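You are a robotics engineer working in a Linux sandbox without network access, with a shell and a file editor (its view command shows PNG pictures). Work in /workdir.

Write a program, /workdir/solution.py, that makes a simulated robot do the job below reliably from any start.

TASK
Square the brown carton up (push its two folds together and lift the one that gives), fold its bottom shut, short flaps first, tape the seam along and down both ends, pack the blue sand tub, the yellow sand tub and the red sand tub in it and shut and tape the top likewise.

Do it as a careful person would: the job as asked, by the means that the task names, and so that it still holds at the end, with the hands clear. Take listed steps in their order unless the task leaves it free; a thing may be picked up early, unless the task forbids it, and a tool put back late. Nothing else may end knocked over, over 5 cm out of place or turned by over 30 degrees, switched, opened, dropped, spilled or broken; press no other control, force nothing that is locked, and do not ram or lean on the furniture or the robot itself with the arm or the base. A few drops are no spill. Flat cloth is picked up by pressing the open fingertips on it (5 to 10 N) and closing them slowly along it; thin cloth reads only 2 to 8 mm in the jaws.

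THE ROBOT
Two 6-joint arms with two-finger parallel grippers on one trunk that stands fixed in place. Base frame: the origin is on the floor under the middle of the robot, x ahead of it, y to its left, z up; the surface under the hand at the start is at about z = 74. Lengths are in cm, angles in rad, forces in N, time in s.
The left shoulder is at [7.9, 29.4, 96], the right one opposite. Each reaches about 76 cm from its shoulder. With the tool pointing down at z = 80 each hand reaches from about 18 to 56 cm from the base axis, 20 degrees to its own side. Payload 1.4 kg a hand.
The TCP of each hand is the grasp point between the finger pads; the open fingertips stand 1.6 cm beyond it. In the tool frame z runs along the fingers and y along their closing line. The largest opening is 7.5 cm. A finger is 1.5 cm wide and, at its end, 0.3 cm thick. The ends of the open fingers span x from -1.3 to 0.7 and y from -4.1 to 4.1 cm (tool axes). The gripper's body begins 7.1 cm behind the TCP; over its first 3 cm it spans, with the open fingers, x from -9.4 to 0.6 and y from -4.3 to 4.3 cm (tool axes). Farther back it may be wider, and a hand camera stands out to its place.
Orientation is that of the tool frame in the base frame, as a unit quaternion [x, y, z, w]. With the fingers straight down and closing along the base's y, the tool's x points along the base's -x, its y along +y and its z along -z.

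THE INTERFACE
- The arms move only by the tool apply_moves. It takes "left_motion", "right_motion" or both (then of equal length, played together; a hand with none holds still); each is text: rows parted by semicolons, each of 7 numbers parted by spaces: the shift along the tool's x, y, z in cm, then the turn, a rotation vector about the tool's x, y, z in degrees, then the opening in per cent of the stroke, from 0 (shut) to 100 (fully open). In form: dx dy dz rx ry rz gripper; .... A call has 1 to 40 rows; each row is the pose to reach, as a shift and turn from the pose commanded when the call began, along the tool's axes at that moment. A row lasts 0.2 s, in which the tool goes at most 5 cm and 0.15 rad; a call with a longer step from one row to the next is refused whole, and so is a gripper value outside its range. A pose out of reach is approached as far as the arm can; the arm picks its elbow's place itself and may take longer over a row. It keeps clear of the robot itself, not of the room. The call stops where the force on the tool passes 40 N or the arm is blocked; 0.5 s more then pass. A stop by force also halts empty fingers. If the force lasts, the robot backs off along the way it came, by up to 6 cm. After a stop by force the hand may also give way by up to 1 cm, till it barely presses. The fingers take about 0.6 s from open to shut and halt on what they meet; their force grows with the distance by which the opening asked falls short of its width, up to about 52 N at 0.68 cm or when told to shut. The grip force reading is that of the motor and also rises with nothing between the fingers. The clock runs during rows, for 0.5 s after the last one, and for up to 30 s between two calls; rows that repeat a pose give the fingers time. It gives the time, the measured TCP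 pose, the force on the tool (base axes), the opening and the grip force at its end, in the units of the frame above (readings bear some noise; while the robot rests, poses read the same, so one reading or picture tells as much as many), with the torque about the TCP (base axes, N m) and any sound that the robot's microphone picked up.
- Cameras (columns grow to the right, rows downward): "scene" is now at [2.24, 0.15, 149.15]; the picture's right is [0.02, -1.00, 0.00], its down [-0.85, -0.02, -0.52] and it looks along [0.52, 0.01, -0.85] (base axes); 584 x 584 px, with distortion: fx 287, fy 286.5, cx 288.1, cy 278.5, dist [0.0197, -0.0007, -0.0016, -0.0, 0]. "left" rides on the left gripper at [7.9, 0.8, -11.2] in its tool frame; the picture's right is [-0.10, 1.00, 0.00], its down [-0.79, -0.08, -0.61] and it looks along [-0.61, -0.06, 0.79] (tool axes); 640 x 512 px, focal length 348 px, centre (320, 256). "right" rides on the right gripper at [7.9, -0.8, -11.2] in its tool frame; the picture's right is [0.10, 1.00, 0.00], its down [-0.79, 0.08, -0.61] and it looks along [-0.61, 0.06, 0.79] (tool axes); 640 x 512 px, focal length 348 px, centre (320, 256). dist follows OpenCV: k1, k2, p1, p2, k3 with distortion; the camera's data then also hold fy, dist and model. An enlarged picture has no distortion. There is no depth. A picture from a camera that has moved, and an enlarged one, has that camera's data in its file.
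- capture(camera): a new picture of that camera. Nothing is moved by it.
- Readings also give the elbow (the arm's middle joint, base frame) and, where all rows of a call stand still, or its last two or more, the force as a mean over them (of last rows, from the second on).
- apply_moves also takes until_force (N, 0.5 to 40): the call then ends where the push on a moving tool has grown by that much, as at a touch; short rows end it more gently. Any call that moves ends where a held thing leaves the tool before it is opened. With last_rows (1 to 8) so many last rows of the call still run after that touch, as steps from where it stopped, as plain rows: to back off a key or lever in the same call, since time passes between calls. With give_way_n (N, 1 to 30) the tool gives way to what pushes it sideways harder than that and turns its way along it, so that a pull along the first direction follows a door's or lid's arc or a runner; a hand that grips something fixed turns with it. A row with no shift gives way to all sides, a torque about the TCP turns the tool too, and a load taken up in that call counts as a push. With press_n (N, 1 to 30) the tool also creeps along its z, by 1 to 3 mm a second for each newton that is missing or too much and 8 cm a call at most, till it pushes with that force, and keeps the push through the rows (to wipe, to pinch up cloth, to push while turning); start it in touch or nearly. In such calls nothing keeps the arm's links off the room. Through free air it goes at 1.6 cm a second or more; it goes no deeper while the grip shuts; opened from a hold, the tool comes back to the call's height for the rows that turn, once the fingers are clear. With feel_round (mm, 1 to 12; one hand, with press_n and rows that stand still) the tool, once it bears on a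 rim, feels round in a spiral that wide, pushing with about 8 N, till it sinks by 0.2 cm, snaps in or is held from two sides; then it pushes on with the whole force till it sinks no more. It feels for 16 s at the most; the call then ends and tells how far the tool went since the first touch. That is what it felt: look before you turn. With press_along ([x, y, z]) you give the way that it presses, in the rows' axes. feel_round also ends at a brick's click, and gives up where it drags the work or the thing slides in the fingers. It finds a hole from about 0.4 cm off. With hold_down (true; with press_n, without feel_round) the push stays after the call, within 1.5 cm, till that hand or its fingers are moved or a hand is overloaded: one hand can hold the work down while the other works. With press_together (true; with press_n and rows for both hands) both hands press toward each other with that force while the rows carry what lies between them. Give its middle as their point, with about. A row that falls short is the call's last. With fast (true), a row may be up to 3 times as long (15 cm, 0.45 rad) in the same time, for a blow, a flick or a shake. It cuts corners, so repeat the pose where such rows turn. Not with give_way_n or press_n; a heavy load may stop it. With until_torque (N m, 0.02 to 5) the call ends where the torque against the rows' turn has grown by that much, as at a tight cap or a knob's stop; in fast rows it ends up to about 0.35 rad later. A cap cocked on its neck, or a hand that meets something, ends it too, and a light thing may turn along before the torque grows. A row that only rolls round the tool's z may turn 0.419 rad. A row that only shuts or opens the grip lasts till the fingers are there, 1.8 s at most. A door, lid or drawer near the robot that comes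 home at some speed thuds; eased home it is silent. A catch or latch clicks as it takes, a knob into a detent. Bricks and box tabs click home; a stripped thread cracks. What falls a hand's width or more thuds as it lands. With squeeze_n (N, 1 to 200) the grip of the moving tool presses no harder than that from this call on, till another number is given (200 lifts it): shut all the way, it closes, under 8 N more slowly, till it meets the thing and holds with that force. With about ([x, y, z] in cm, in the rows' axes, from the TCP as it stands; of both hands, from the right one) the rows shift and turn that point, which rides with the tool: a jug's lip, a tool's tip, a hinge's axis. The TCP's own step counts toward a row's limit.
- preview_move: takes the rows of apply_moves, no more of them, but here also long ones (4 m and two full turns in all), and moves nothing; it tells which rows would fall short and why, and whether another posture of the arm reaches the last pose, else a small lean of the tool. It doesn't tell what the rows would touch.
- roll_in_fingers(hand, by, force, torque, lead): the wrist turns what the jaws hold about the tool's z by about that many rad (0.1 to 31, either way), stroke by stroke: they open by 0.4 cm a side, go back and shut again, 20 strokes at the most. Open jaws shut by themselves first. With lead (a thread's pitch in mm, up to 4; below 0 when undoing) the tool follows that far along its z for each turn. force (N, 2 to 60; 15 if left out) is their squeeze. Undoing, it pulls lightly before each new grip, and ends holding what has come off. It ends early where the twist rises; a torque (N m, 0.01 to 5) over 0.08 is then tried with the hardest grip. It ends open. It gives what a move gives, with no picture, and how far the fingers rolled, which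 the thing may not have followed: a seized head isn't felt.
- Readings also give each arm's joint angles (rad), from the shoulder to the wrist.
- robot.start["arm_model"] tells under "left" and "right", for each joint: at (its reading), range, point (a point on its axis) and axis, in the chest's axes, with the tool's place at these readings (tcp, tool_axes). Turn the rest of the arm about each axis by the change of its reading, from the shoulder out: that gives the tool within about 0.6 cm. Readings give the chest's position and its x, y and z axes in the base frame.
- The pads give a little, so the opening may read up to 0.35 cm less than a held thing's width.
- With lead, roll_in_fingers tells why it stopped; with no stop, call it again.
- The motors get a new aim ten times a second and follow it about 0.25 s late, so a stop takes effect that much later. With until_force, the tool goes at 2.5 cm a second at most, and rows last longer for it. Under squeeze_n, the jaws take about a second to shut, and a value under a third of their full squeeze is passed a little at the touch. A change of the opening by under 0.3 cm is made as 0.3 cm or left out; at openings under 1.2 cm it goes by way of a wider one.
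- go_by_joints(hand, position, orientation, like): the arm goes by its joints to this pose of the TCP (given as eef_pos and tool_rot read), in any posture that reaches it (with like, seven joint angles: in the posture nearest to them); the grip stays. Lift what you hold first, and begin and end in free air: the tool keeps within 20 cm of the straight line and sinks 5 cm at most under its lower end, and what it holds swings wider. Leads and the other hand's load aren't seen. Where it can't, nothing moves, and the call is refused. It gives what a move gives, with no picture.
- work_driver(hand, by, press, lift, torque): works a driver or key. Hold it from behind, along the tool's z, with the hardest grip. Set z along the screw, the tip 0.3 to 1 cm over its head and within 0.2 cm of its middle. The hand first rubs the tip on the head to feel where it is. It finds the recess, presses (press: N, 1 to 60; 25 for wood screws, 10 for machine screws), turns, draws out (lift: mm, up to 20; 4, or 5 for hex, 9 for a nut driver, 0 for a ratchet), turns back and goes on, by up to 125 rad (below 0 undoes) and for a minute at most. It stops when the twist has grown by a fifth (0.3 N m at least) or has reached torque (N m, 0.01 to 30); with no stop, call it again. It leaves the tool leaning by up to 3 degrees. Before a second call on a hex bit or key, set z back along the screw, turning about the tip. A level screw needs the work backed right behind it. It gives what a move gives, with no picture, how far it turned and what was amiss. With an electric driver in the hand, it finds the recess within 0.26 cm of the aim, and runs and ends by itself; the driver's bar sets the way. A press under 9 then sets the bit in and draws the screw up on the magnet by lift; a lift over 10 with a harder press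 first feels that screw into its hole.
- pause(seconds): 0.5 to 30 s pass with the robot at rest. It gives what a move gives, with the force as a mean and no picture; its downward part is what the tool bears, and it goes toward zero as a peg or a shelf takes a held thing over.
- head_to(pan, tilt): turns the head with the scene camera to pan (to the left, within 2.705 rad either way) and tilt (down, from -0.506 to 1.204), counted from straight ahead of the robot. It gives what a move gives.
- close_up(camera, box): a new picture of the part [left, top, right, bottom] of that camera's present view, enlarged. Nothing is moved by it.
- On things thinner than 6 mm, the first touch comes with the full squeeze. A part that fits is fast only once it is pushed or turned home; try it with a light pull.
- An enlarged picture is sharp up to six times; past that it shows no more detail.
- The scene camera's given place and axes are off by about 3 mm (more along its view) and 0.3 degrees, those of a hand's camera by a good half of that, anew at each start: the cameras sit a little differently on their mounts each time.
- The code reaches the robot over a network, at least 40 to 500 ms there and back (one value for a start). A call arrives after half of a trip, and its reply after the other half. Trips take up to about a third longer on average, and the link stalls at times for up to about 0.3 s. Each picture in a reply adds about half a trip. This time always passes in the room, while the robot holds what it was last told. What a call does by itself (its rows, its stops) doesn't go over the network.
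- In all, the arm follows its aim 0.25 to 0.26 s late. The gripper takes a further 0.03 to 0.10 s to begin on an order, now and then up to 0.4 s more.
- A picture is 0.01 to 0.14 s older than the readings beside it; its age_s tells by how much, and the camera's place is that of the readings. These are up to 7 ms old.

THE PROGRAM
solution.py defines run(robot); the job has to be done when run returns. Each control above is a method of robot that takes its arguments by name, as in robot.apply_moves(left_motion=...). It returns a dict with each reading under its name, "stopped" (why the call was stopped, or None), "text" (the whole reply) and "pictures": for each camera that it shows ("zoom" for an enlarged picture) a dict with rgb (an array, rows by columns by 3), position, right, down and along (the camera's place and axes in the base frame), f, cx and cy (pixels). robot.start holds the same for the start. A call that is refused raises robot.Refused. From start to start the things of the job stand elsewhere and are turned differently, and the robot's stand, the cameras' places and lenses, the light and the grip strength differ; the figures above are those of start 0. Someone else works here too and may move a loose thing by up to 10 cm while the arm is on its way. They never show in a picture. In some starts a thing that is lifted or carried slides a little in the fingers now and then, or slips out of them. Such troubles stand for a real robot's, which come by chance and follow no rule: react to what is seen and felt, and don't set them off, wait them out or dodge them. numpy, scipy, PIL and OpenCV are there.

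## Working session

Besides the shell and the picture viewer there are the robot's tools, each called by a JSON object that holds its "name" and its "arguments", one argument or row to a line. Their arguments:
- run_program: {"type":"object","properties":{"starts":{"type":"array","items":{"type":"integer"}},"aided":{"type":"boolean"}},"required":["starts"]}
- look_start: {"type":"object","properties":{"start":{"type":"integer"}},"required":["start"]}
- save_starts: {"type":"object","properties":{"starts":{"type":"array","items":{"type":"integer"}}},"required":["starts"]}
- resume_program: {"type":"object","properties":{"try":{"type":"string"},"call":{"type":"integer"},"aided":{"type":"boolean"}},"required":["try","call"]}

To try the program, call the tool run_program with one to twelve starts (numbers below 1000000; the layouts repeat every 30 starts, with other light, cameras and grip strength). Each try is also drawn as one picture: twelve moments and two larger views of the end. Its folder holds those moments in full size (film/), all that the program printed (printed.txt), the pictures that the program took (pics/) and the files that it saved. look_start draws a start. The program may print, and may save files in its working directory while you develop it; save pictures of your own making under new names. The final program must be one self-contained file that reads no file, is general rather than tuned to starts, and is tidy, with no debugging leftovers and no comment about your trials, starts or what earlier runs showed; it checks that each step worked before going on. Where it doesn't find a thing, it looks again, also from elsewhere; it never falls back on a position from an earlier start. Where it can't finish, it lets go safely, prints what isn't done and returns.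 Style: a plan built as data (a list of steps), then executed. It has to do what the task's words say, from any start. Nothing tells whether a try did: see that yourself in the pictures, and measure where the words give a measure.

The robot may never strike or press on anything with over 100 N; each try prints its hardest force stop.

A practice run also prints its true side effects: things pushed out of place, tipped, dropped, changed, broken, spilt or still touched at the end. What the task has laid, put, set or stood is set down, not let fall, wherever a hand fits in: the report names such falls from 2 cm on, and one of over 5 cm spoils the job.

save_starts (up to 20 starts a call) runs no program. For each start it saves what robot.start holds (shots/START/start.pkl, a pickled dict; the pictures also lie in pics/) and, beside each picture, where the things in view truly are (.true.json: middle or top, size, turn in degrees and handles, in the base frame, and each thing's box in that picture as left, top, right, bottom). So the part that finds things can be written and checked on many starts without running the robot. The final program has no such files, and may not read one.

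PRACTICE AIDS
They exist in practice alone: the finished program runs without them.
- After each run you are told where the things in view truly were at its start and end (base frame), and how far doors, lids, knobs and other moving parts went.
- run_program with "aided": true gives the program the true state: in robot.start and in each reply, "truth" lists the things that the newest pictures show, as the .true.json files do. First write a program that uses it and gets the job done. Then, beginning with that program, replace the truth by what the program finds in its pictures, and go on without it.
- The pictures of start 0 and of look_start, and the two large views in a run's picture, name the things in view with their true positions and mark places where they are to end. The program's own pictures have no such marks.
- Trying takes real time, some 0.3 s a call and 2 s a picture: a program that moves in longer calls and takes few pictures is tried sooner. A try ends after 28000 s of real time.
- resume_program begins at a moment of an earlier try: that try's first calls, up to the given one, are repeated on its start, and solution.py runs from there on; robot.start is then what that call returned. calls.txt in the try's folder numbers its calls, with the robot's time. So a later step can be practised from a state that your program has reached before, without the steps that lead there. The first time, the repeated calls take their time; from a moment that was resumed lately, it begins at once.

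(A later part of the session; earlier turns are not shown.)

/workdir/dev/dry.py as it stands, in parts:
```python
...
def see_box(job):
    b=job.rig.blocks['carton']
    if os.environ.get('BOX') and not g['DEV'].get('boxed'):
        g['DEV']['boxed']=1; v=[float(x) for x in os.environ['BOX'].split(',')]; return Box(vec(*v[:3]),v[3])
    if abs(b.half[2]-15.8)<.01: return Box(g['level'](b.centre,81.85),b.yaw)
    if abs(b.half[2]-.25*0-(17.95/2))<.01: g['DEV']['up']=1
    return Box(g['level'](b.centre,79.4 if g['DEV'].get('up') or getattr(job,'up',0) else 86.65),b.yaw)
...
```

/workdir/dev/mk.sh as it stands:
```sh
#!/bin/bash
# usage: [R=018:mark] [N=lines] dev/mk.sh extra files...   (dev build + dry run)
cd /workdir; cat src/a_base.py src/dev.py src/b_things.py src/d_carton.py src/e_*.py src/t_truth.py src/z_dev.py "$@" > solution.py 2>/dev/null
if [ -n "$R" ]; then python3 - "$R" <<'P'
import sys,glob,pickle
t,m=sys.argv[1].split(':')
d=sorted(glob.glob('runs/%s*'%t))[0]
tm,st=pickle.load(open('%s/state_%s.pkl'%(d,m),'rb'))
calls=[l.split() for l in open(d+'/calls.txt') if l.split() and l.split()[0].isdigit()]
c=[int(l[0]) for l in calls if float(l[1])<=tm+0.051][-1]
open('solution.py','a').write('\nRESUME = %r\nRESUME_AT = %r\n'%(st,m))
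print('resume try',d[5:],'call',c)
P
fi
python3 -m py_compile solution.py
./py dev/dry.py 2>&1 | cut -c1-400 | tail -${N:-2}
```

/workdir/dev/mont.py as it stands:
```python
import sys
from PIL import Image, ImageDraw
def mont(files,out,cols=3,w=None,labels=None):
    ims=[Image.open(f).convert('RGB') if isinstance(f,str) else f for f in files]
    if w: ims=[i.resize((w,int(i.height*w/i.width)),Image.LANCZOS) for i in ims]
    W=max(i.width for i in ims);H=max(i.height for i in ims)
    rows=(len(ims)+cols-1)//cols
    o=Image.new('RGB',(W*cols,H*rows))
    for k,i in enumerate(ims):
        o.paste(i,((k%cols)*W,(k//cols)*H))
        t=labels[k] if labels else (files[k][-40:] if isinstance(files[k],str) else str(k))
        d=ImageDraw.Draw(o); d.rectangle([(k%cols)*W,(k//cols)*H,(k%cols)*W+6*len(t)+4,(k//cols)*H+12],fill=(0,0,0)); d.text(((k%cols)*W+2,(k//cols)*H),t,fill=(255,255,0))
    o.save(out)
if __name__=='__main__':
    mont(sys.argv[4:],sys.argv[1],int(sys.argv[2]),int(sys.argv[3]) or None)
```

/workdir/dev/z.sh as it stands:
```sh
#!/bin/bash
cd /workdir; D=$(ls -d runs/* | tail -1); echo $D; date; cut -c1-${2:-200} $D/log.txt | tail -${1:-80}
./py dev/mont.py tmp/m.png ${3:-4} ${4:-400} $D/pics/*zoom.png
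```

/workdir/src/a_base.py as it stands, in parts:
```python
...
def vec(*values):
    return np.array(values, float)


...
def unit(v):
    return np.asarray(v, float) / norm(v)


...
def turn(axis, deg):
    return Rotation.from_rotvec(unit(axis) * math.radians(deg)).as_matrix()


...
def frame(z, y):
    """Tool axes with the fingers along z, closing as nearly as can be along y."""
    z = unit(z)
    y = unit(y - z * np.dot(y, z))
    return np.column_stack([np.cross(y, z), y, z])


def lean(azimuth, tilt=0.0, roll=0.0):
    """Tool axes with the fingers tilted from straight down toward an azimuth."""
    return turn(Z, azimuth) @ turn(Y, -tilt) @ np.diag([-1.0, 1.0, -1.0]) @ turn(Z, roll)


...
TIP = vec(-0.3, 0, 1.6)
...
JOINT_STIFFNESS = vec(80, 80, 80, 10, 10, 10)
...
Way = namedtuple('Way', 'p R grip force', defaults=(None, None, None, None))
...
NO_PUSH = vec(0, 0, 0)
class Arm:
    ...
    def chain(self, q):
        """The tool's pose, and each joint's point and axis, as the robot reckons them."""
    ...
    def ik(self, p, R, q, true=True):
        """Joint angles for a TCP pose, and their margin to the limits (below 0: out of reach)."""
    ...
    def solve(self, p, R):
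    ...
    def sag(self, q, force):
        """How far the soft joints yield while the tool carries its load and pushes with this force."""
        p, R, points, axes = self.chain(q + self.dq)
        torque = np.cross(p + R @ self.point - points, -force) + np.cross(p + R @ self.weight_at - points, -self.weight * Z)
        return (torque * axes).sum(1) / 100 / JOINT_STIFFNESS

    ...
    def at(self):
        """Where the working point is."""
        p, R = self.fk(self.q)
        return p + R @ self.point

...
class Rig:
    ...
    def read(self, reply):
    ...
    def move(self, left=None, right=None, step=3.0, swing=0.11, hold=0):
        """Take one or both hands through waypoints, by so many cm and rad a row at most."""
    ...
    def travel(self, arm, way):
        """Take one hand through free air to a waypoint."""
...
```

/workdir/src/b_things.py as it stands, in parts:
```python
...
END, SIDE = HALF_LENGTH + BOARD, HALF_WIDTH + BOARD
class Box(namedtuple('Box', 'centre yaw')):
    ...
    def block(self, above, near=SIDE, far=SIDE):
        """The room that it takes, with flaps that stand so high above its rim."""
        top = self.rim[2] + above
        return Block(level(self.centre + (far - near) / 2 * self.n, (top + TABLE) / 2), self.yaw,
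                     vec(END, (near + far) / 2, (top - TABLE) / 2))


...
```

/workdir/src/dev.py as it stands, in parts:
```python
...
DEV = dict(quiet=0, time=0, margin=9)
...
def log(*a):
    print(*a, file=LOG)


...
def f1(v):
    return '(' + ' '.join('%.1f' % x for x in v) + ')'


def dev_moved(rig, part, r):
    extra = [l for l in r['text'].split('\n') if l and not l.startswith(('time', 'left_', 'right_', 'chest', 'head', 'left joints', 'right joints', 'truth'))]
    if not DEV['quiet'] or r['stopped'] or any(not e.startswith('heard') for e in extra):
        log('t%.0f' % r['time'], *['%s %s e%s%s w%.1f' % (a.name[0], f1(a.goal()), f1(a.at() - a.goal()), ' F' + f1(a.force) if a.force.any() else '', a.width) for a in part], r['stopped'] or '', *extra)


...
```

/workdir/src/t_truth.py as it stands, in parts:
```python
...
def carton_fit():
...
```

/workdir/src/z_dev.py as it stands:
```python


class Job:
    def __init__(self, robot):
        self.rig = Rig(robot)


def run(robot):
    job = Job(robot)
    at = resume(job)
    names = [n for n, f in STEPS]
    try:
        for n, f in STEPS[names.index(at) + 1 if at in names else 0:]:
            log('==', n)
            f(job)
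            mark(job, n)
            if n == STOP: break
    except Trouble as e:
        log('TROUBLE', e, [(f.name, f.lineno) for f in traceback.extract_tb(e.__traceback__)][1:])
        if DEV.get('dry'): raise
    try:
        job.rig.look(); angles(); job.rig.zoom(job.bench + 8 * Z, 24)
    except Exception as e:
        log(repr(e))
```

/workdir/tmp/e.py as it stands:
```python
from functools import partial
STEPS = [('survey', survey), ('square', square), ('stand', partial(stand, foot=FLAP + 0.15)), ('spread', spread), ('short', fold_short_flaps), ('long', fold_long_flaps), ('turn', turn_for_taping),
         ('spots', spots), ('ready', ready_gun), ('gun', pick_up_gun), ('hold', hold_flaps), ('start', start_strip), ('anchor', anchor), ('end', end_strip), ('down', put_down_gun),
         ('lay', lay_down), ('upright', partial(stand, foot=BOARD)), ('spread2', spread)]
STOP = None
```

{"name": "resume_program", "arguments": {
  "try": "049_start28",
  "call": 158,
  "aided": true
}}

```text
start 28: the program ran to its end; ended at 515 s after 14 calls; force stops 0; side effects: sand carton right is still touched; sand carton left is still touched; picture: runs/050_start28/film.png
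truly, at the start (base frame, cm): brown carton middle [51.5, -16.0, 74.2], turned -90.0 degrees; blue sand tub middle [49.5, 13.7, 76.5], turned -109.0 degrees; brown carton inside top [47.0, -16.0, 81.8], turned -90.0 degrees; yellow sand tub middle [52.3, 4.3, 76.5], turned -71.0 degrees; red sand tub middle [58.5, 12.0, 76.5], turned -102.0 degrees; brown carton left bottom flap middle [43.0, -12.5, 74.8], turned to 0.0 degrees (shut 90.0, open 0.0); brown carton front bottom flap middle [42.6, -16.0, 74.2], turned to 0.0 degrees (shut 90.0, open 0.0); brown carton back bottom flap middle [42.6, -31.0, 75.1], turned to 0.0 degrees (shut 90.0, open 0.0); brown carton left wall middle [51.5, -12.5, 74.8], turned to 2.0 degrees (shut 90.0, open 0.0); brown carton back wall middle [51.5, -31.0, 75.1], turned to 178.0 degrees (shut 90.0, open 0.0); brown carton left top flap middle [60.0, -12.5, 74.8], turned to 0.0 degrees (shut 90.0, open 0.0); brown carton front top flap middle [60.4, -16.0, 74.2], turned to 0.0 degrees (shut 90.0, open 0.0); folded yellow t-shirt middle [51.8, 35.8, 77.1], turned -89.0 degrees; folded yellow t-shirt middle [52.9, 35.1, 75.0], turned -91.0 degrees; brown carton back top flap middle [60.4, -31.0, 75.1], turned to 0.0 degrees (shut 90.0, open 0.0); order tray middle [53.5, 9.0, 74.6], turned -90.0 degrees
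truly, at the end (base frame, cm): brown carton middle [43.6, -25.2, 86.6], turned -56.0 degrees; blue sand tub middle [49.5, 13.7, 76.5], turned -109.0 degrees; brown carton inside top [50.0, -20.9, 91.1], turned -56.0 degrees; yellow sand tub middle [52.3, 4.3, 76.5], turned -71.0 degrees; red sand tub middle [58.5, 12.0, 76.5], turned -102.0 degrees; brown carton left wall middle [43.7, -11.8, 86.6], turned to 88.9 degrees (shut 90.0, open 0.0); brown carton right wall middle [56.4, -30.2, 86.6], turned to 88.9 degrees (shut 90.0, open 0.0); brown carton left bottom flap middle [45.8, -15.0, 91.3], turned to 89.9 degrees (shut 90.0, open 0.0); brown carton right bottom flap middle [54.2, -27.1, 91.3], turned to 90.5 degrees (shut 90.0, open 0.0); brown carton left top flap middle [43.7, -11.8, 78.2], turned to -0.0 degrees (shut 90.0, open 0.0); brown carton right top flap middle [56.3, -30.3, 78.2], turned to -0.0 degrees (shut 90.0, open 0.0); brown carton front bottom flap middle [46.8, -23.1, 91.7], turned to 90.2 degrees (shut 90.0, open 0.0); red tape gun middle [51.1, -47.5, 76.9], turned 52.0 degrees; brown carton front top flap middle [43.7, -25.2, 77.8], turned to 0.9 degrees (shut 90.0, open 0.0); brown carton back bottom flap middle [53.3, -18.9, 91.7], turned to 90.1 degrees (shut 90.0, open 0.0); brown carton back wall middle [56.5, -16.8, 86.6], turned to 91.1 degrees (shut 90.0, open 0.0)
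truly, parts that move: brown carton left bottom flap turns from 90 (shut) to 0 (open) degrees: 0 at the start, 0 to 90 on the way, 89.9 at the end; brown carton front bottom flap turns from 90 (shut) to 0 (open) degrees: 0 at the start, 0 to 90.3 on the way, 90.2 at the end; brown carton back bottom flap turns from 90 (shut) to 0 (open) degrees: 0 at the start, 0 to 90.3 on the way, 90.1 at the end; brown carton left wall turns from 90 (shut) to 0 (open) degrees: 2 at the start, 2 to 88.9 on the way, 88.9 at the end; brown carton back wall turns from 90 (shut) to 0 (open) degrees: 178 at the start, 91.1 to 178 on the way, 91.1 at the end; brown carton left top flap turns from 90 (shut) to 0 (open) degrees: 0 at the start, 0 to 0 on the way, -0 at the end; brown carton front top flap turns from 90 (shut) to 0 (open) degrees: 0 at the start, 0 to 1.1 on the way, 0.9 at the end; brown carton back top flap turns from 90 (shut) to 0 (open) degrees: 0 at the start, 0 to 0 on the way, 0 at the end
```

```bash
cd /workdir && D=$(ls -d runs/* | tail -1); cat $D/log.txt | cut -c1-200; ./py dev/mont.py tmp/m.png 3 560 $D/pics/*right.png $D/pics/*left.png
```

```text
== test2
   CARTON (49.8 -20.3 88.2) yaw 127 roll 3 pitch -172 a 89 cost 0.03 10
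t510 l (40.1 -13.5 87.6) e(0.1 -0.3 0.6) F(3.2 -5.1 0.0) w0.0 r (52.4 -32.9 87.6) e(-0.3 0.5 0.4) F(-3.2 5.1 0.0) w3.8  stops so far: 1
   CARTON (49.7 -20.6 87.4) yaw 125 roll 2 pitch -176 a 89 cost 0.51 10
t513 l (40.1 -13.5 85.6) e(0.4 -0.5 1.3) F(3.2 -5.1 0.0) w0.0 r (52.4 -32.9 85.6) e(-0.0 0.2 0.6) F(-3.2 5.1 0.0) w3.8  stops so far: 1
   CARTON (50.0 -20.9 86.7) yaw 125 roll 0 pitch -179 a 89 cost 1.69 10
MARK test2 512.9
   ANG Bbf=90 Bw=91 fbf=90 ftf=1 lbf=90 ltf=-0 lw=89 rtf=-0 rw=89 [43.6, -25.2, 86.6] -56.0 90
```

View /workdir/tmp/m.png

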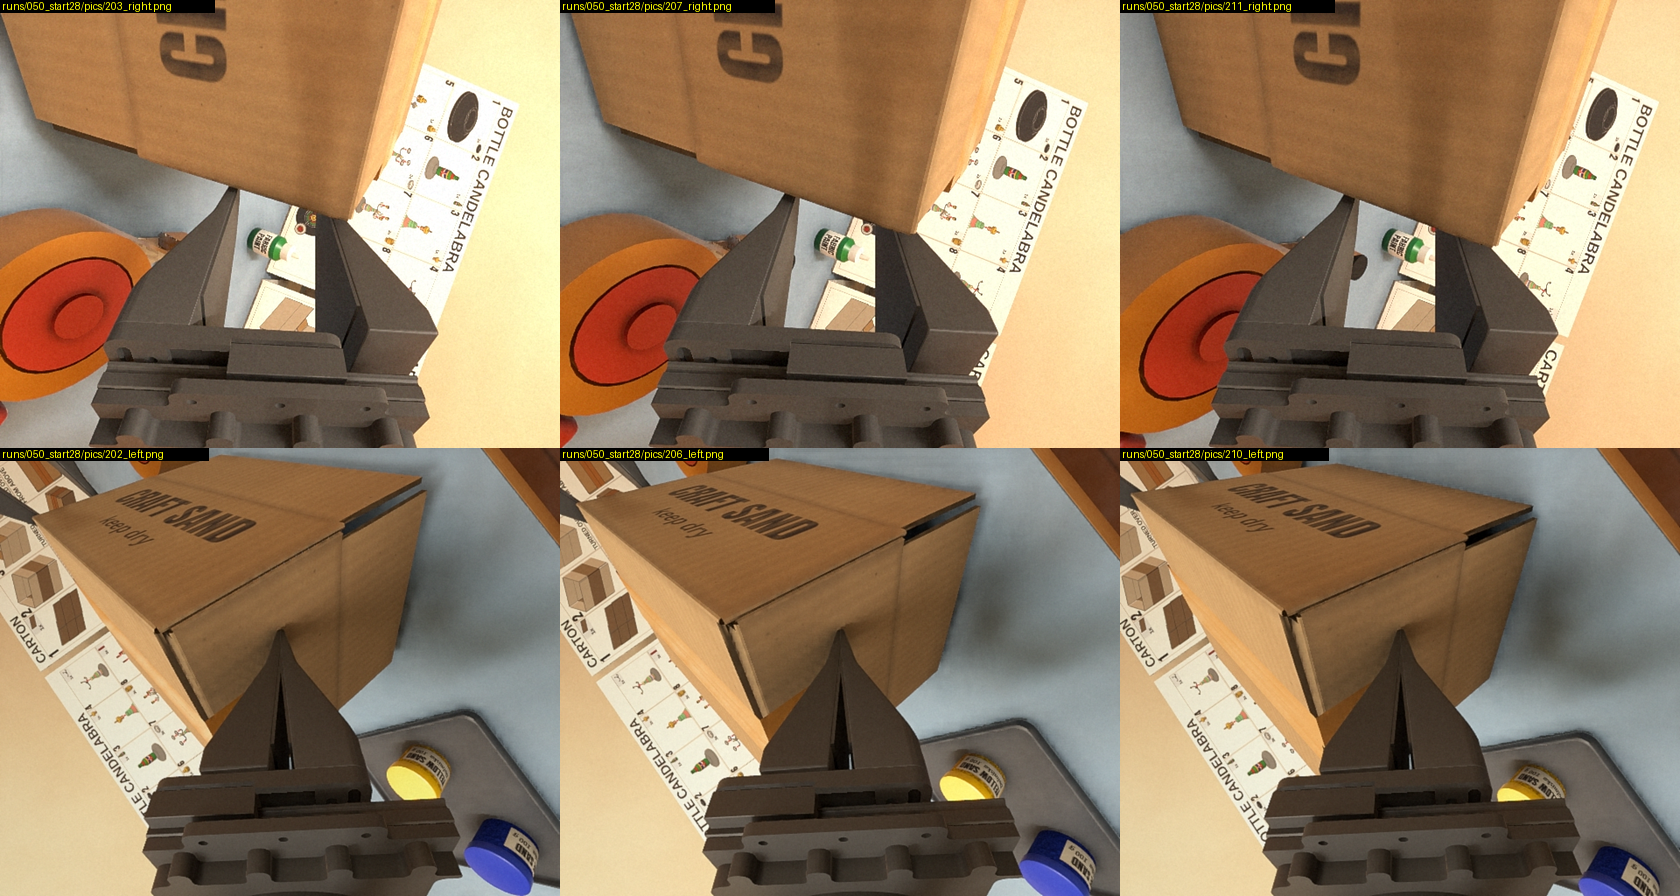

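```bash
cd /workdir && cat > tmp/x.py <<'E'

def felt(arm):
    qc = arm.ik(*arm.command, arm.q, true=False)[0]
    A = np.column_stack([arm.sag(arm.q, e) - arm.sag(arm.q, 0 * e) for e in np.eye(3)])
    W = np.sqrt(JOINT_STIFFNESS)
    return np.linalg.lstsq(A * W[:, None], (arm.q - qc) * W, rcond=None)[0]


def test(job):
    rig = job.rig; arm = rig.right
    box = job.box = see_box(job); s, n = box.s, box.n
    rig.blocks['carton'] = box.block(0.5)
    rig.left.point = TIP
    spot = box.rim + 5 * s + 2 * n
    rig.travel(rig.left, Way(spot + 3.5 * Z, lean(box.yaw - 205, 55, -35), 0))
    rig.move(left=Way(spot), step=1.5); rig.move(left=Way(rig.left.at(), force=-13 * Z))
    az = box.yaw - 90
    for name, R, point, grip, z in (('end', lean(az, 60, 0), vec(-1.3, 0, 1.6), 0, 1), ('camera edge', lean(az - 20, 25, 180 - 0), vec(.7, 0, 1.6), 0, 2),
                                 ('camera edge', turn(s, -12) @ frame(-Z, -s), vec(.7, 0, 1.6), 0, 2),
                                 ('outer 30', lean(az, 30, 90), vec(0, 0, 1.6), 0, 2), ('outer 60', lean(az, 60, 90), vec(0, 0, 1.6), 0, 2), ('pad', lean(az, 30, 90), vec(0, 0, 1.6), 100, 3.5)):
        if grip:
            point = point - np.sign(R[:, 1] @ n) * vec(0, 3.75, 0)
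        arm.point = point
        p = box.centre - SIDE * n - 4 * s + z * Z
        if arm.solve(p - R @ point, R)[1] < 0.05: log('skip', name); continue
        rig.travel(arm, Way(p - 4 * n + Z, R, grip))
        DEV['quiet'] = 1
        rig.move(right=[Way(p - 1.5 * n), Way(p), Way(force=3.5 * n)], step=1.5, hold=1)
        out = []
        for d in (3, -3):
            rig.move(right=Way(p + d * s), step=0.8)
            f = felt(arm); out.append('moved %.1f F s %.2f n %.2f z %.2f' % ((arm.at() - p) @ s, f @ s, f @ n, f[2]))
        log(name, out); carton_fit()
        rig.move(right=[Way(p), Way(force=NO_PUSH), Way(p - 4 * n + Z)], step=1.5)
STEPS = [('down', None), ('test', test)]
STOP = None
E
R=043:down N=30 dev/mk.sh tmp/x.py | grep -v "^t"
```

```text
resume try 043_start28 call 144
== test
end ['moved 3.0 F s 0.03 n 3.30 z 0.13', 'moved -3.0 F s 0.02 n 3.37 z 0.08']
skip camera edge
skip camera edge
outer 30 ['moved 3.0 F s -0.01 n 3.44 z 0.05', 'moved -3.0 F s -0.00 n 3.45 z 0.03']
outer 60 ['moved 3.0 F s -0.01 n 3.33 z 0.07', 'moved -3.0 F s 0.00 n 3.37 z 0.05']
pad ['moved 3.0 F s -0.01 n 3.46 z 0.03', 'moved -3.0 F s -0.00 n 3.46 z 0.02']
   margin 0.48 
DRY OK arms gap 6.5 time 51 cpu 0.7
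```

```bash
cd /workdir && python3 - <<'E'
s=open('tmp/x.py').read()
s=s.replace("('camera edge', lean(az - 20, 25, 180 - 0), vec(.7, 0, 1.6), 0, 2),","").replace("turn(s, -12) @ frame(-Z, -s)","frame(zc, np.cross(zc, n))").replace("    az = box.yaw - 90\n","    az = box.yaw - 90; zc = unit(-0.5 * s - 0.85 * Z + 0.18 * n)\n").replace("- 4 * s + z * Z","- 6.5 * s + z * Z").replace("5 * s + 2 * n","5 * s + 4.5 * n").replace("yaw - 205, 55","yaw - 210, 60")
open('tmp/x.py','w').write(s)
E
R=043:down N=30 dev/mk.sh tmp/x.py | grep -v "^t"
```

```text
resume try 043_start28 call 144
== test
end ['moved 3.0 F s 0.02 n 3.33 z 0.10', 'moved -3.0 F s 0.02 n 3.38 z 0.07']
skip camera edge
outer 30 ['moved 3.0 F s -0.01 n 3.44 z 0.04', 'moved -3.0 F s -0.00 n 3.45 z 0.03']
outer 60 ['moved 3.0 F s -0.00 n 3.35 z 0.06', 'moved -3.0 F s 0.01 n 3.39 z 0.04']
pad ['moved 3.0 F s -0.01 n 3.46 z 0.03', 'moved -3.0 F s -0.00 n 3.46 z 0.02']
   margin 0.48 
DRY OK arms gap 9.9 time 50 cpu 0.7
```

{"name": "resume_program", "arguments": {
  "try": "043_start28",
  "call": 144,
  "aided": true
}}

```text
start 28: the program ran to its end; ended at 536 s after 28 calls; force stops 0; side effects: sand carton back bottom is still touched; picture: runs/051_start28/film.png
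truly, at the start (base frame, cm): brown carton middle [51.5, -16.0, 74.2], turned -90.0 degrees; blue sand tub middle [49.5, 13.7, 76.5], turned -109.0 degrees; brown carton inside top [47.0, -16.0, 81.8], turned -90.0 degrees; yellow sand tub middle [52.3, 4.3, 76.5], turned -71.0 degrees; red sand tub middle [58.5, 12.0, 76.5], turned -102.0 degrees; brown carton left bottom flap middle [43.0, -12.5, 74.8], turned to 0.0 degrees (shut 90.0, open 0.0); brown carton front bottom flap middle [42.6, -16.0, 74.2], turned to 0.0 degrees (shut 90.0, open 0.0); brown carton back bottom flap middle [42.6, -31.0, 75.1], turned to 0.0 degrees (shut 90.0, open 0.0); brown carton left wall middle [51.5, -12.5, 74.8], turned to 2.0 degrees (shut 90.0, open 0.0); brown carton back wall middle [51.5, -31.0, 75.1], turned to 178.0 degrees (shut 90.0, open 0.0); brown carton left top flap middle [60.0, -12.5, 74.8], turned to 0.0 degrees (shut 90.0, open 0.0); brown carton front top flap middle [60.4, -16.0, 74.2], turned to 0.0 degrees (shut 90.0, open 0.0); folded yellow t-shirt middle [51.8, 35.8, 77.1], turned -89.0 degrees; folded yellow t-shirt middle [52.9, 35.1, 75.0], turned -91.0 degrees; brown carton back top flap middle [60.4, -31.0, 75.1], turned to 0.0 degrees (shut 90.0, open 0.0); order tray middle [53.5, 9.0, 74.6], turned -90.0 degrees
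truly, at the end (base frame, cm): brown carton middle [45.6, -25.7, 86.6], turned -42.0 degrees; blue sand tub middle [49.5, 13.7, 76.5], turned -109.0 degrees; brown carton inside top [50.7, -20.0, 91.1], turned -42.0 degrees; yellow sand tub middle [52.3, 4.3, 76.5], turned -71.0 degrees; red sand tub middle [58.5, 12.0, 76.5], turned -102.0 degrees; brown carton left bottom flap middle [45.3, -15.2, 91.3], turned to 90.0 degrees (shut 90.0, open 0.0); brown carton back bottom flap middle [53.5, -17.3, 91.7], turned to 90.3 degrees (shut 90.0, open 0.0); brown carton front bottom flap middle [48.2, -22.9, 91.7], turned to 90.1 degrees (shut 90.0, open 0.0); brown carton back wall middle [56.1, -14.5, 86.6], turned to 91.1 degrees (shut 90.0, open 0.0); brown carton left wall middle [42.5, -12.6, 86.6], turned to 88.9 degrees (shut 90.0, open 0.0); brown carton right bottom flap middle [56.4, -25.0, 91.3], turned to 90.7 degrees (shut 90.0, open 0.0); brown carton right wall middle [59.2, -27.6, 86.6], turned to 88.9 degrees (shut 90.0, open 0.0); brown carton left top flap middle [42.5, -12.6, 78.1], turned to -0.0 degrees (shut 90.0, open 0.0); brown carton front top flap middle [45.6, -25.7, 77.8], turned to -0.1 degrees (shut 90.0, open 0.0); red tape gun middle [51.1, -47.5, 76.9], turned 52.0 degrees; order tray middle [53.5, 9.0, 74.6], turned -90.0 degrees
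truly, parts that move: brown carton left bottom flap turns from 90 (shut) to 0 (open) degrees: 0 at the start, 0 to 90 on the way, 90 at the end; brown carton front bottom flap turns from 90 (shut) to 0 (open) degrees: 0 at the start, 0 to 90.3 on the way, 90.1 at the end; brown carton back bottom flap turns from 90 (shut) to 0 (open) degrees: 0 at the start, 0 to 90.3 on the way, 90.3 at the end; brown carton left wall turns from 90 (shut) to 0 (open) degrees: 2 at the start, 2 to 88.9 on the way, 88.9 at the end; brown carton back wall turns from 90 (shut) to 0 (open) degrees: 178 at the start, 91.1 to 178 on the way, 91.1 at the end; brown carton left top flap turns from 90 (shut) to 0 (open) degrees: 0 at the start, 0 to 0 on the way, -0 at the end; brown carton front top flap turns from 90 (shut) to 0 (open) degrees: 0 at the start, -0.6 to 1.1 on the way, -0.1 at the end; brown carton back top flap turns from 90 (shut) to 0 (open) degrees: 0 at the start, 0 to 3.3 on the way, 2.2 at the end
```

```bash
cd /workdir && dev/z.sh 80 230 3 450 | uniq
```

```text
runs/051_start28
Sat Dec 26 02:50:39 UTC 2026
== test
   CARTON (49.4 -20.5 86.6) yaw 132 roll -0 pitch -180 a 89 cost 0.02 7
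   ANG fbf=90 ftf=1 lbf=90 lw=89 rbf=91 rw=89 [43.6, -25.6, 86.6] -48.0 90
t481 l (49.4 -13.8 95.2) e(0.0 0.3 0.3) w0.0 
t482 l (49.4 -13.8 91.7) e(0.2 -0.1 1.2) w0.0 
t484 l (49.6 -13.9 92.8) e(-0.2 0.1 -0.7) F(0.0 0.0 -13.0) w0.0 
t490 r (45.0 -33.3 88.6) e(-0.1 -0.0 -0.1) w0.0 
end ['moved 3.0 F s 0.36 n 0.94 z 1.17', 'moved -2.9 F s -0.14 n 2.11 z -0.19']
   CARTON (49.7 -20.3 86.6) yaw 133 roll -0 pitch -180 a 89 cost 0.03 11
skip camera edge
outer 30 ['moved 1.6 F s 1.85 n 2.12 z 0.08', 'moved -2.7 F s -0.70 n 0.33 z -0.24']
   CARTON (50.7 -20.1 86.6) yaw 137 roll -0 pitch -180 a 89 cost 0.03 11
outer 60 ['moved 3.0 F s 0.03 n 0.65 z -0.09', 'moved -2.8 F s -0.09 n -0.36 z 0.02']
   CARTON (50.7 -20.1 86.6) yaw 137 roll -0 pitch -180 a 89 cost 0.02 11
pad ['moved 1.7 F s 1.49 n 1.52 z -0.61', 'moved -3.1 F s -0.18 n 0.30 z -0.60']
   CARTON (50.8 -20.1 86.6) yaw 138 roll -0 pitch 180 a 89 cost 0.02 11
MARK test 534.8
   ANG Bbf=90 Btf=2 Bw=91 fbf=90 ftf=-0 lbf=90 ltf=-0 lw=89 rbf=91 rw=89 [45.6, -25.7, 86.6] -42.0 90
```

```bash
cd /workdir
python3 - <<'E'
s=open('src/dev.py').read()
s=s.replace("""' F' + f1(a.force) if a.force.any() else ''""","""' F' + f1(a.force) + 'lag' + f1(a.command[0] - a.chain(a.q)[0]) if a.force.any() else ''""")
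open('src/dev.py','w').write(s)
E
dev/mk.sh tmp/e.py; ./py dev/dry.py | grep lag | cut -c1-220; grep -n "left" runs/013_start28/log.txt | head; grep -B12 "blocked" runs/013_start28/log.txt | head -30 | cut -c1-150
```

```text
   margin 0.38 
DRY OK arms gap 1.0 time 505 cpu 6.7
t27 l (40.8 -20.1 72.6) e(0.0 0.0 -0.0) F(1.0 0.0 -10.0)lag(-2.6 4.3 -7.0) w0.0 
t28 r (50.5 -44.1 74.3) e(0.0 0.0 -0.0) F(0.0 4.0 0.0)lag(-0.7 2.3 0.4) w7.5 
t134 l (46.0 -14.1 87.3) e(0.0 0.0 -0.0) F(0.0 4.4 -3.9)lag(-0.9 4.2 -4.3) w0.0 r (46.0 -26.9 87.3) e(0.0 0.0 -0.0) F(-0.0 -4.4 -3.9)lag(-1.0 -2.4 -1.4) w0.0 
t174 l (44.6 -15.5 91.9) e(0.0 0.0 0.0) F(1.7 0.0 -9.5)lag(-1.9 4.1 -8.7) w0.0 r (47.4 -15.5 91.9) e(0.0 0.0 -0.0) F(-1.7 0.0 -9.5)lag(-3.5 -1.0 -5.1) w0.0 
t288 l (41.8 -8.8 87.7) e(0.0 0.0 0.0) F(-0.0 -6.0 0.0)lag(-0.5 -2.0 1.9) w0.0 r (41.8 -31.8 87.7) e(0.0 0.0 -0.0) F(0.0 6.0 0.0)lag(-1.1 2.7 0.1) w0.0 
t289 l (41.8 -8.8 88.4) e(0.0 0.0 0.0) F(-0.0 -6.0 0.0)lag(-0.5 -2.0 1.8) w0.0 r (41.8 -31.8 88.4) e(0.0 0.0 -0.0) F(0.0 6.0 0.0)lag(-1.1 2.7 0.1) w0.0 
t292 l (37.2 -14.4 88.4) e(0.0 0.0 0.0) F(3.9 -4.5 0.0)lag(1.6 -1.5 3.5) w0.0 r (52.3 -31.8 88.4) e(0.0 0.0 -0.0) F(-3.9 4.5 0.0)lag(-1.8 2.3 -0.1) w0.0 
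t293 l (37.2 -14.4 87.7) e(0.0 0.0 -0.0) F(3.9 -4.5 0.0)lag(1.7 -1.5 3.6) w0.0 r (52.3 -31.8 87.7) e(0.0 0.0 -0.0) F(-3.9 4.5 0.0)lag(-1.8 2.3 -0.1) w0.0 
t344 l (45.0 -17.1 92.3) e(0.0 0.0 0.0) F(0.0 0.0 -13.0)lag(-4.0 5.1 -10.4) w3.0 
t369 l (48.4 -11.5 91.7) e(0.0 0.0 0.0) F(0.0 0.0 -12.0)lag(-1.8 2.5 -8.7) w0.0 
t432 l (37.2 -14.4 85.7) e(0.0 0.0 -0.0) F(3.9 -4.5 0.0)lag(1.7 -1.6 3.7) w0.0 r (52.3 -31.8 85.7) e(0.0 0.0 -0.0) F(-3.9 4.5 0.0)lag(-1.7 2.2 -0.1) w3.8 
t433 l (38.8 -13.2 89.7) e(0.0 0.0 0.0) F(3.1 -5.1 0.0)lag(1.2 -1.7 3.4) w0.0 r (50.7 -33.0 89.7) e(0.0 0.0 -0.0) F(-3.1 5.1 0.0)lag(-1.7 2.6 -0.1) w3.8 
t436 l (46.0 -8.8 93.0) e(0.0 0.0 0.0) F(-0.0 -6.0 0.0)lag(-0.8 -2.1 1.6) w0.0 r (46.0 -31.8 93.0) e(0.0 0.0 -0.0) F(0.0 6.0 0.0)lag(-0.8 2.9 0.4) w3.8 
t438 l (45.0 -8.8 92.0) e(0.0 0.0 0.0) F(-0.0 -6.0 0.0)lag(-0.7 -2.1 1.6) w0.0 r (45.0 -31.8 92.0) e(0.0 0.0 -0.0) F(0.0 6.0 0.0)lag(-0.6 2.8 0.6) w3.8 
t439 l (44.0 -8.8 90.0) e(0.0 0.0 0.0) F(-0.0 -6.0 0.0)lag(-0.6 -2.0 1.7) w0.0 r (44.0 -31.8 90.0) e(0.0 0.0 -0.0) F(0.0 6.0 0.0)lag(-0.4 2.8 0.7) w3.8 
t440 l (47.0 -8.8 88.5) e(0.0 0.0 0.0) F(-0.0 -6.0 0.0)lag(-0.8 -2.2 1.7) w0.0 r (47.0 -31.8 88.5) e(0.0 0.0 -0.0) F(0.0 6.0 0.0)lag(-0.4 2.9 0.7) w3.8 
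t441 l (50.0 -8.8 86.0) e(0.0 0.0 0.0) F(-0.0 -6.0 0.0)lag(-0.9 -2.3 1.7) w0.0 r (50.0 -31.8 86.0) e(0.0 0.0 -0.0) F(0.0 6.0 0.0)lag(-0.5 3.1 0.7) w3.8 
15:left_eef_pos: [50.93, -6.35, 77.55]
16:left_tool_rot: [0.034, 0.95, -0.175, 0.258]
17:left_ft_force: [-2.6, 14.2, 7.0]
18:left_mean force: [-7.61, 17.57, 6.71]
19:left_wrist_torque: [0.15, 0.1, 0.09]
20:left_width: 0.0
21:left_grip_force: 43.8
22:left_joint angles: [0.641, 0.986, 0.0, 1.295, 0.227, 1.578, 0.569]
23:left_elbow: [25.22, 15.62, 110.58]
33:left joints allow a turn about the tool's z of: [2.618, -1.396]
right_mean force: [4.6, -18.66, -1.63]
right_wrist_torque: [-0.22, -0.08, 0.01]
right_width: 7.5
right_grip_force: 0.2
right_joint angles: [-0.356, 0.787, 0.0, 1.553, 0.398, 1.002, -0.33]
right_elbow: [25.4, -37.21, 114.62]
left joints allow a turn about the tool's z of: [2.618, -1.396]
right joints allow a turn about the tool's z of: [2.443, -1.745]
chest position: [-0.01, -0.01, 96.0]
chest axes: [[1.0, 0.0, 0.0], [0.0, 1.0, 0.0], [0.0, 0.0, 1.0]]
head pan, tilt: [-0.398, 1.002]
stops so far: 1
stopped in row 10 (left hand): the arm was blocked (hand on something outside); the commanded pose is now the measured one
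```

```bash
cd /workdir && ls && wc -l src/*.py && cat tmp/e.py && cat dev/mk.sh
```

```text
__pycache__
dev
pics
py
runs
shots
solution.py
src
start0
tmp
  399 src/a_base.py
   46 src/b_things.py
  246 src/d_carton.py
   81 src/dev.py
  168 src/e_tape.py
  112 src/t_truth.py
   24 src/z_dev.py
 1076 total
from functools import partial
STEPS = [('survey', survey), ('square', square), ('stand', partial(stand, foot=FLAP + 0.15)), ('spread', spread), ('short', fold_short_flaps), ('long', fold_long_flaps), ('turn', turn_for_taping),
         ('spots', spots), ('ready', ready_gun), ('gun', pick_up_gun), ('hold', hold_flaps), ('start', start_strip), ('anchor', anchor), ('end', end_strip), ('down', put_down_gun),
         ('lay', lay_down), ('upright', partial(stand, foot=BOARD)), ('spread2', spread)]
STOP = None
#!/bin/bash
# usage: [R=018:mark] [N=lines] dev/mk.sh extra files...   (dev build + dry run)
cd /workdir; cat src/a_base.py src/dev.py src/b_things.py src/d_carton.py src/e_*.py src/t_truth.py src/z_dev.py "$@" > solution.py 2>/dev/null
if [ -n "$R" ]; then python3 - "$R" <<'P'
import sys,glob,pickle
t,m=sys.argv[1].split(':')
d=sorted(glob.glob('runs/%s*'%t))[0]
tm,st=pickle.load(open('%s/state_%s.pkl'%(d,m),'rb'))
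calls=[l.split() for l in open(d+'/calls.txt') if l.split() and l.split()[0].isdigit()]
c=[int(l[0]) for l in calls if float(l[1])<=tm+0.051][-1]
open('solution.py','a').write('\nRESUME = %r\nRESUME_AT = %r\n'%(st,m))
print('resume try',d[5:],'call',c)
P
fi
python3 -m py_compile solution.py
./py dev/dry.py 2>&1 | cut -c1-400 | tail -${N:-2}
```

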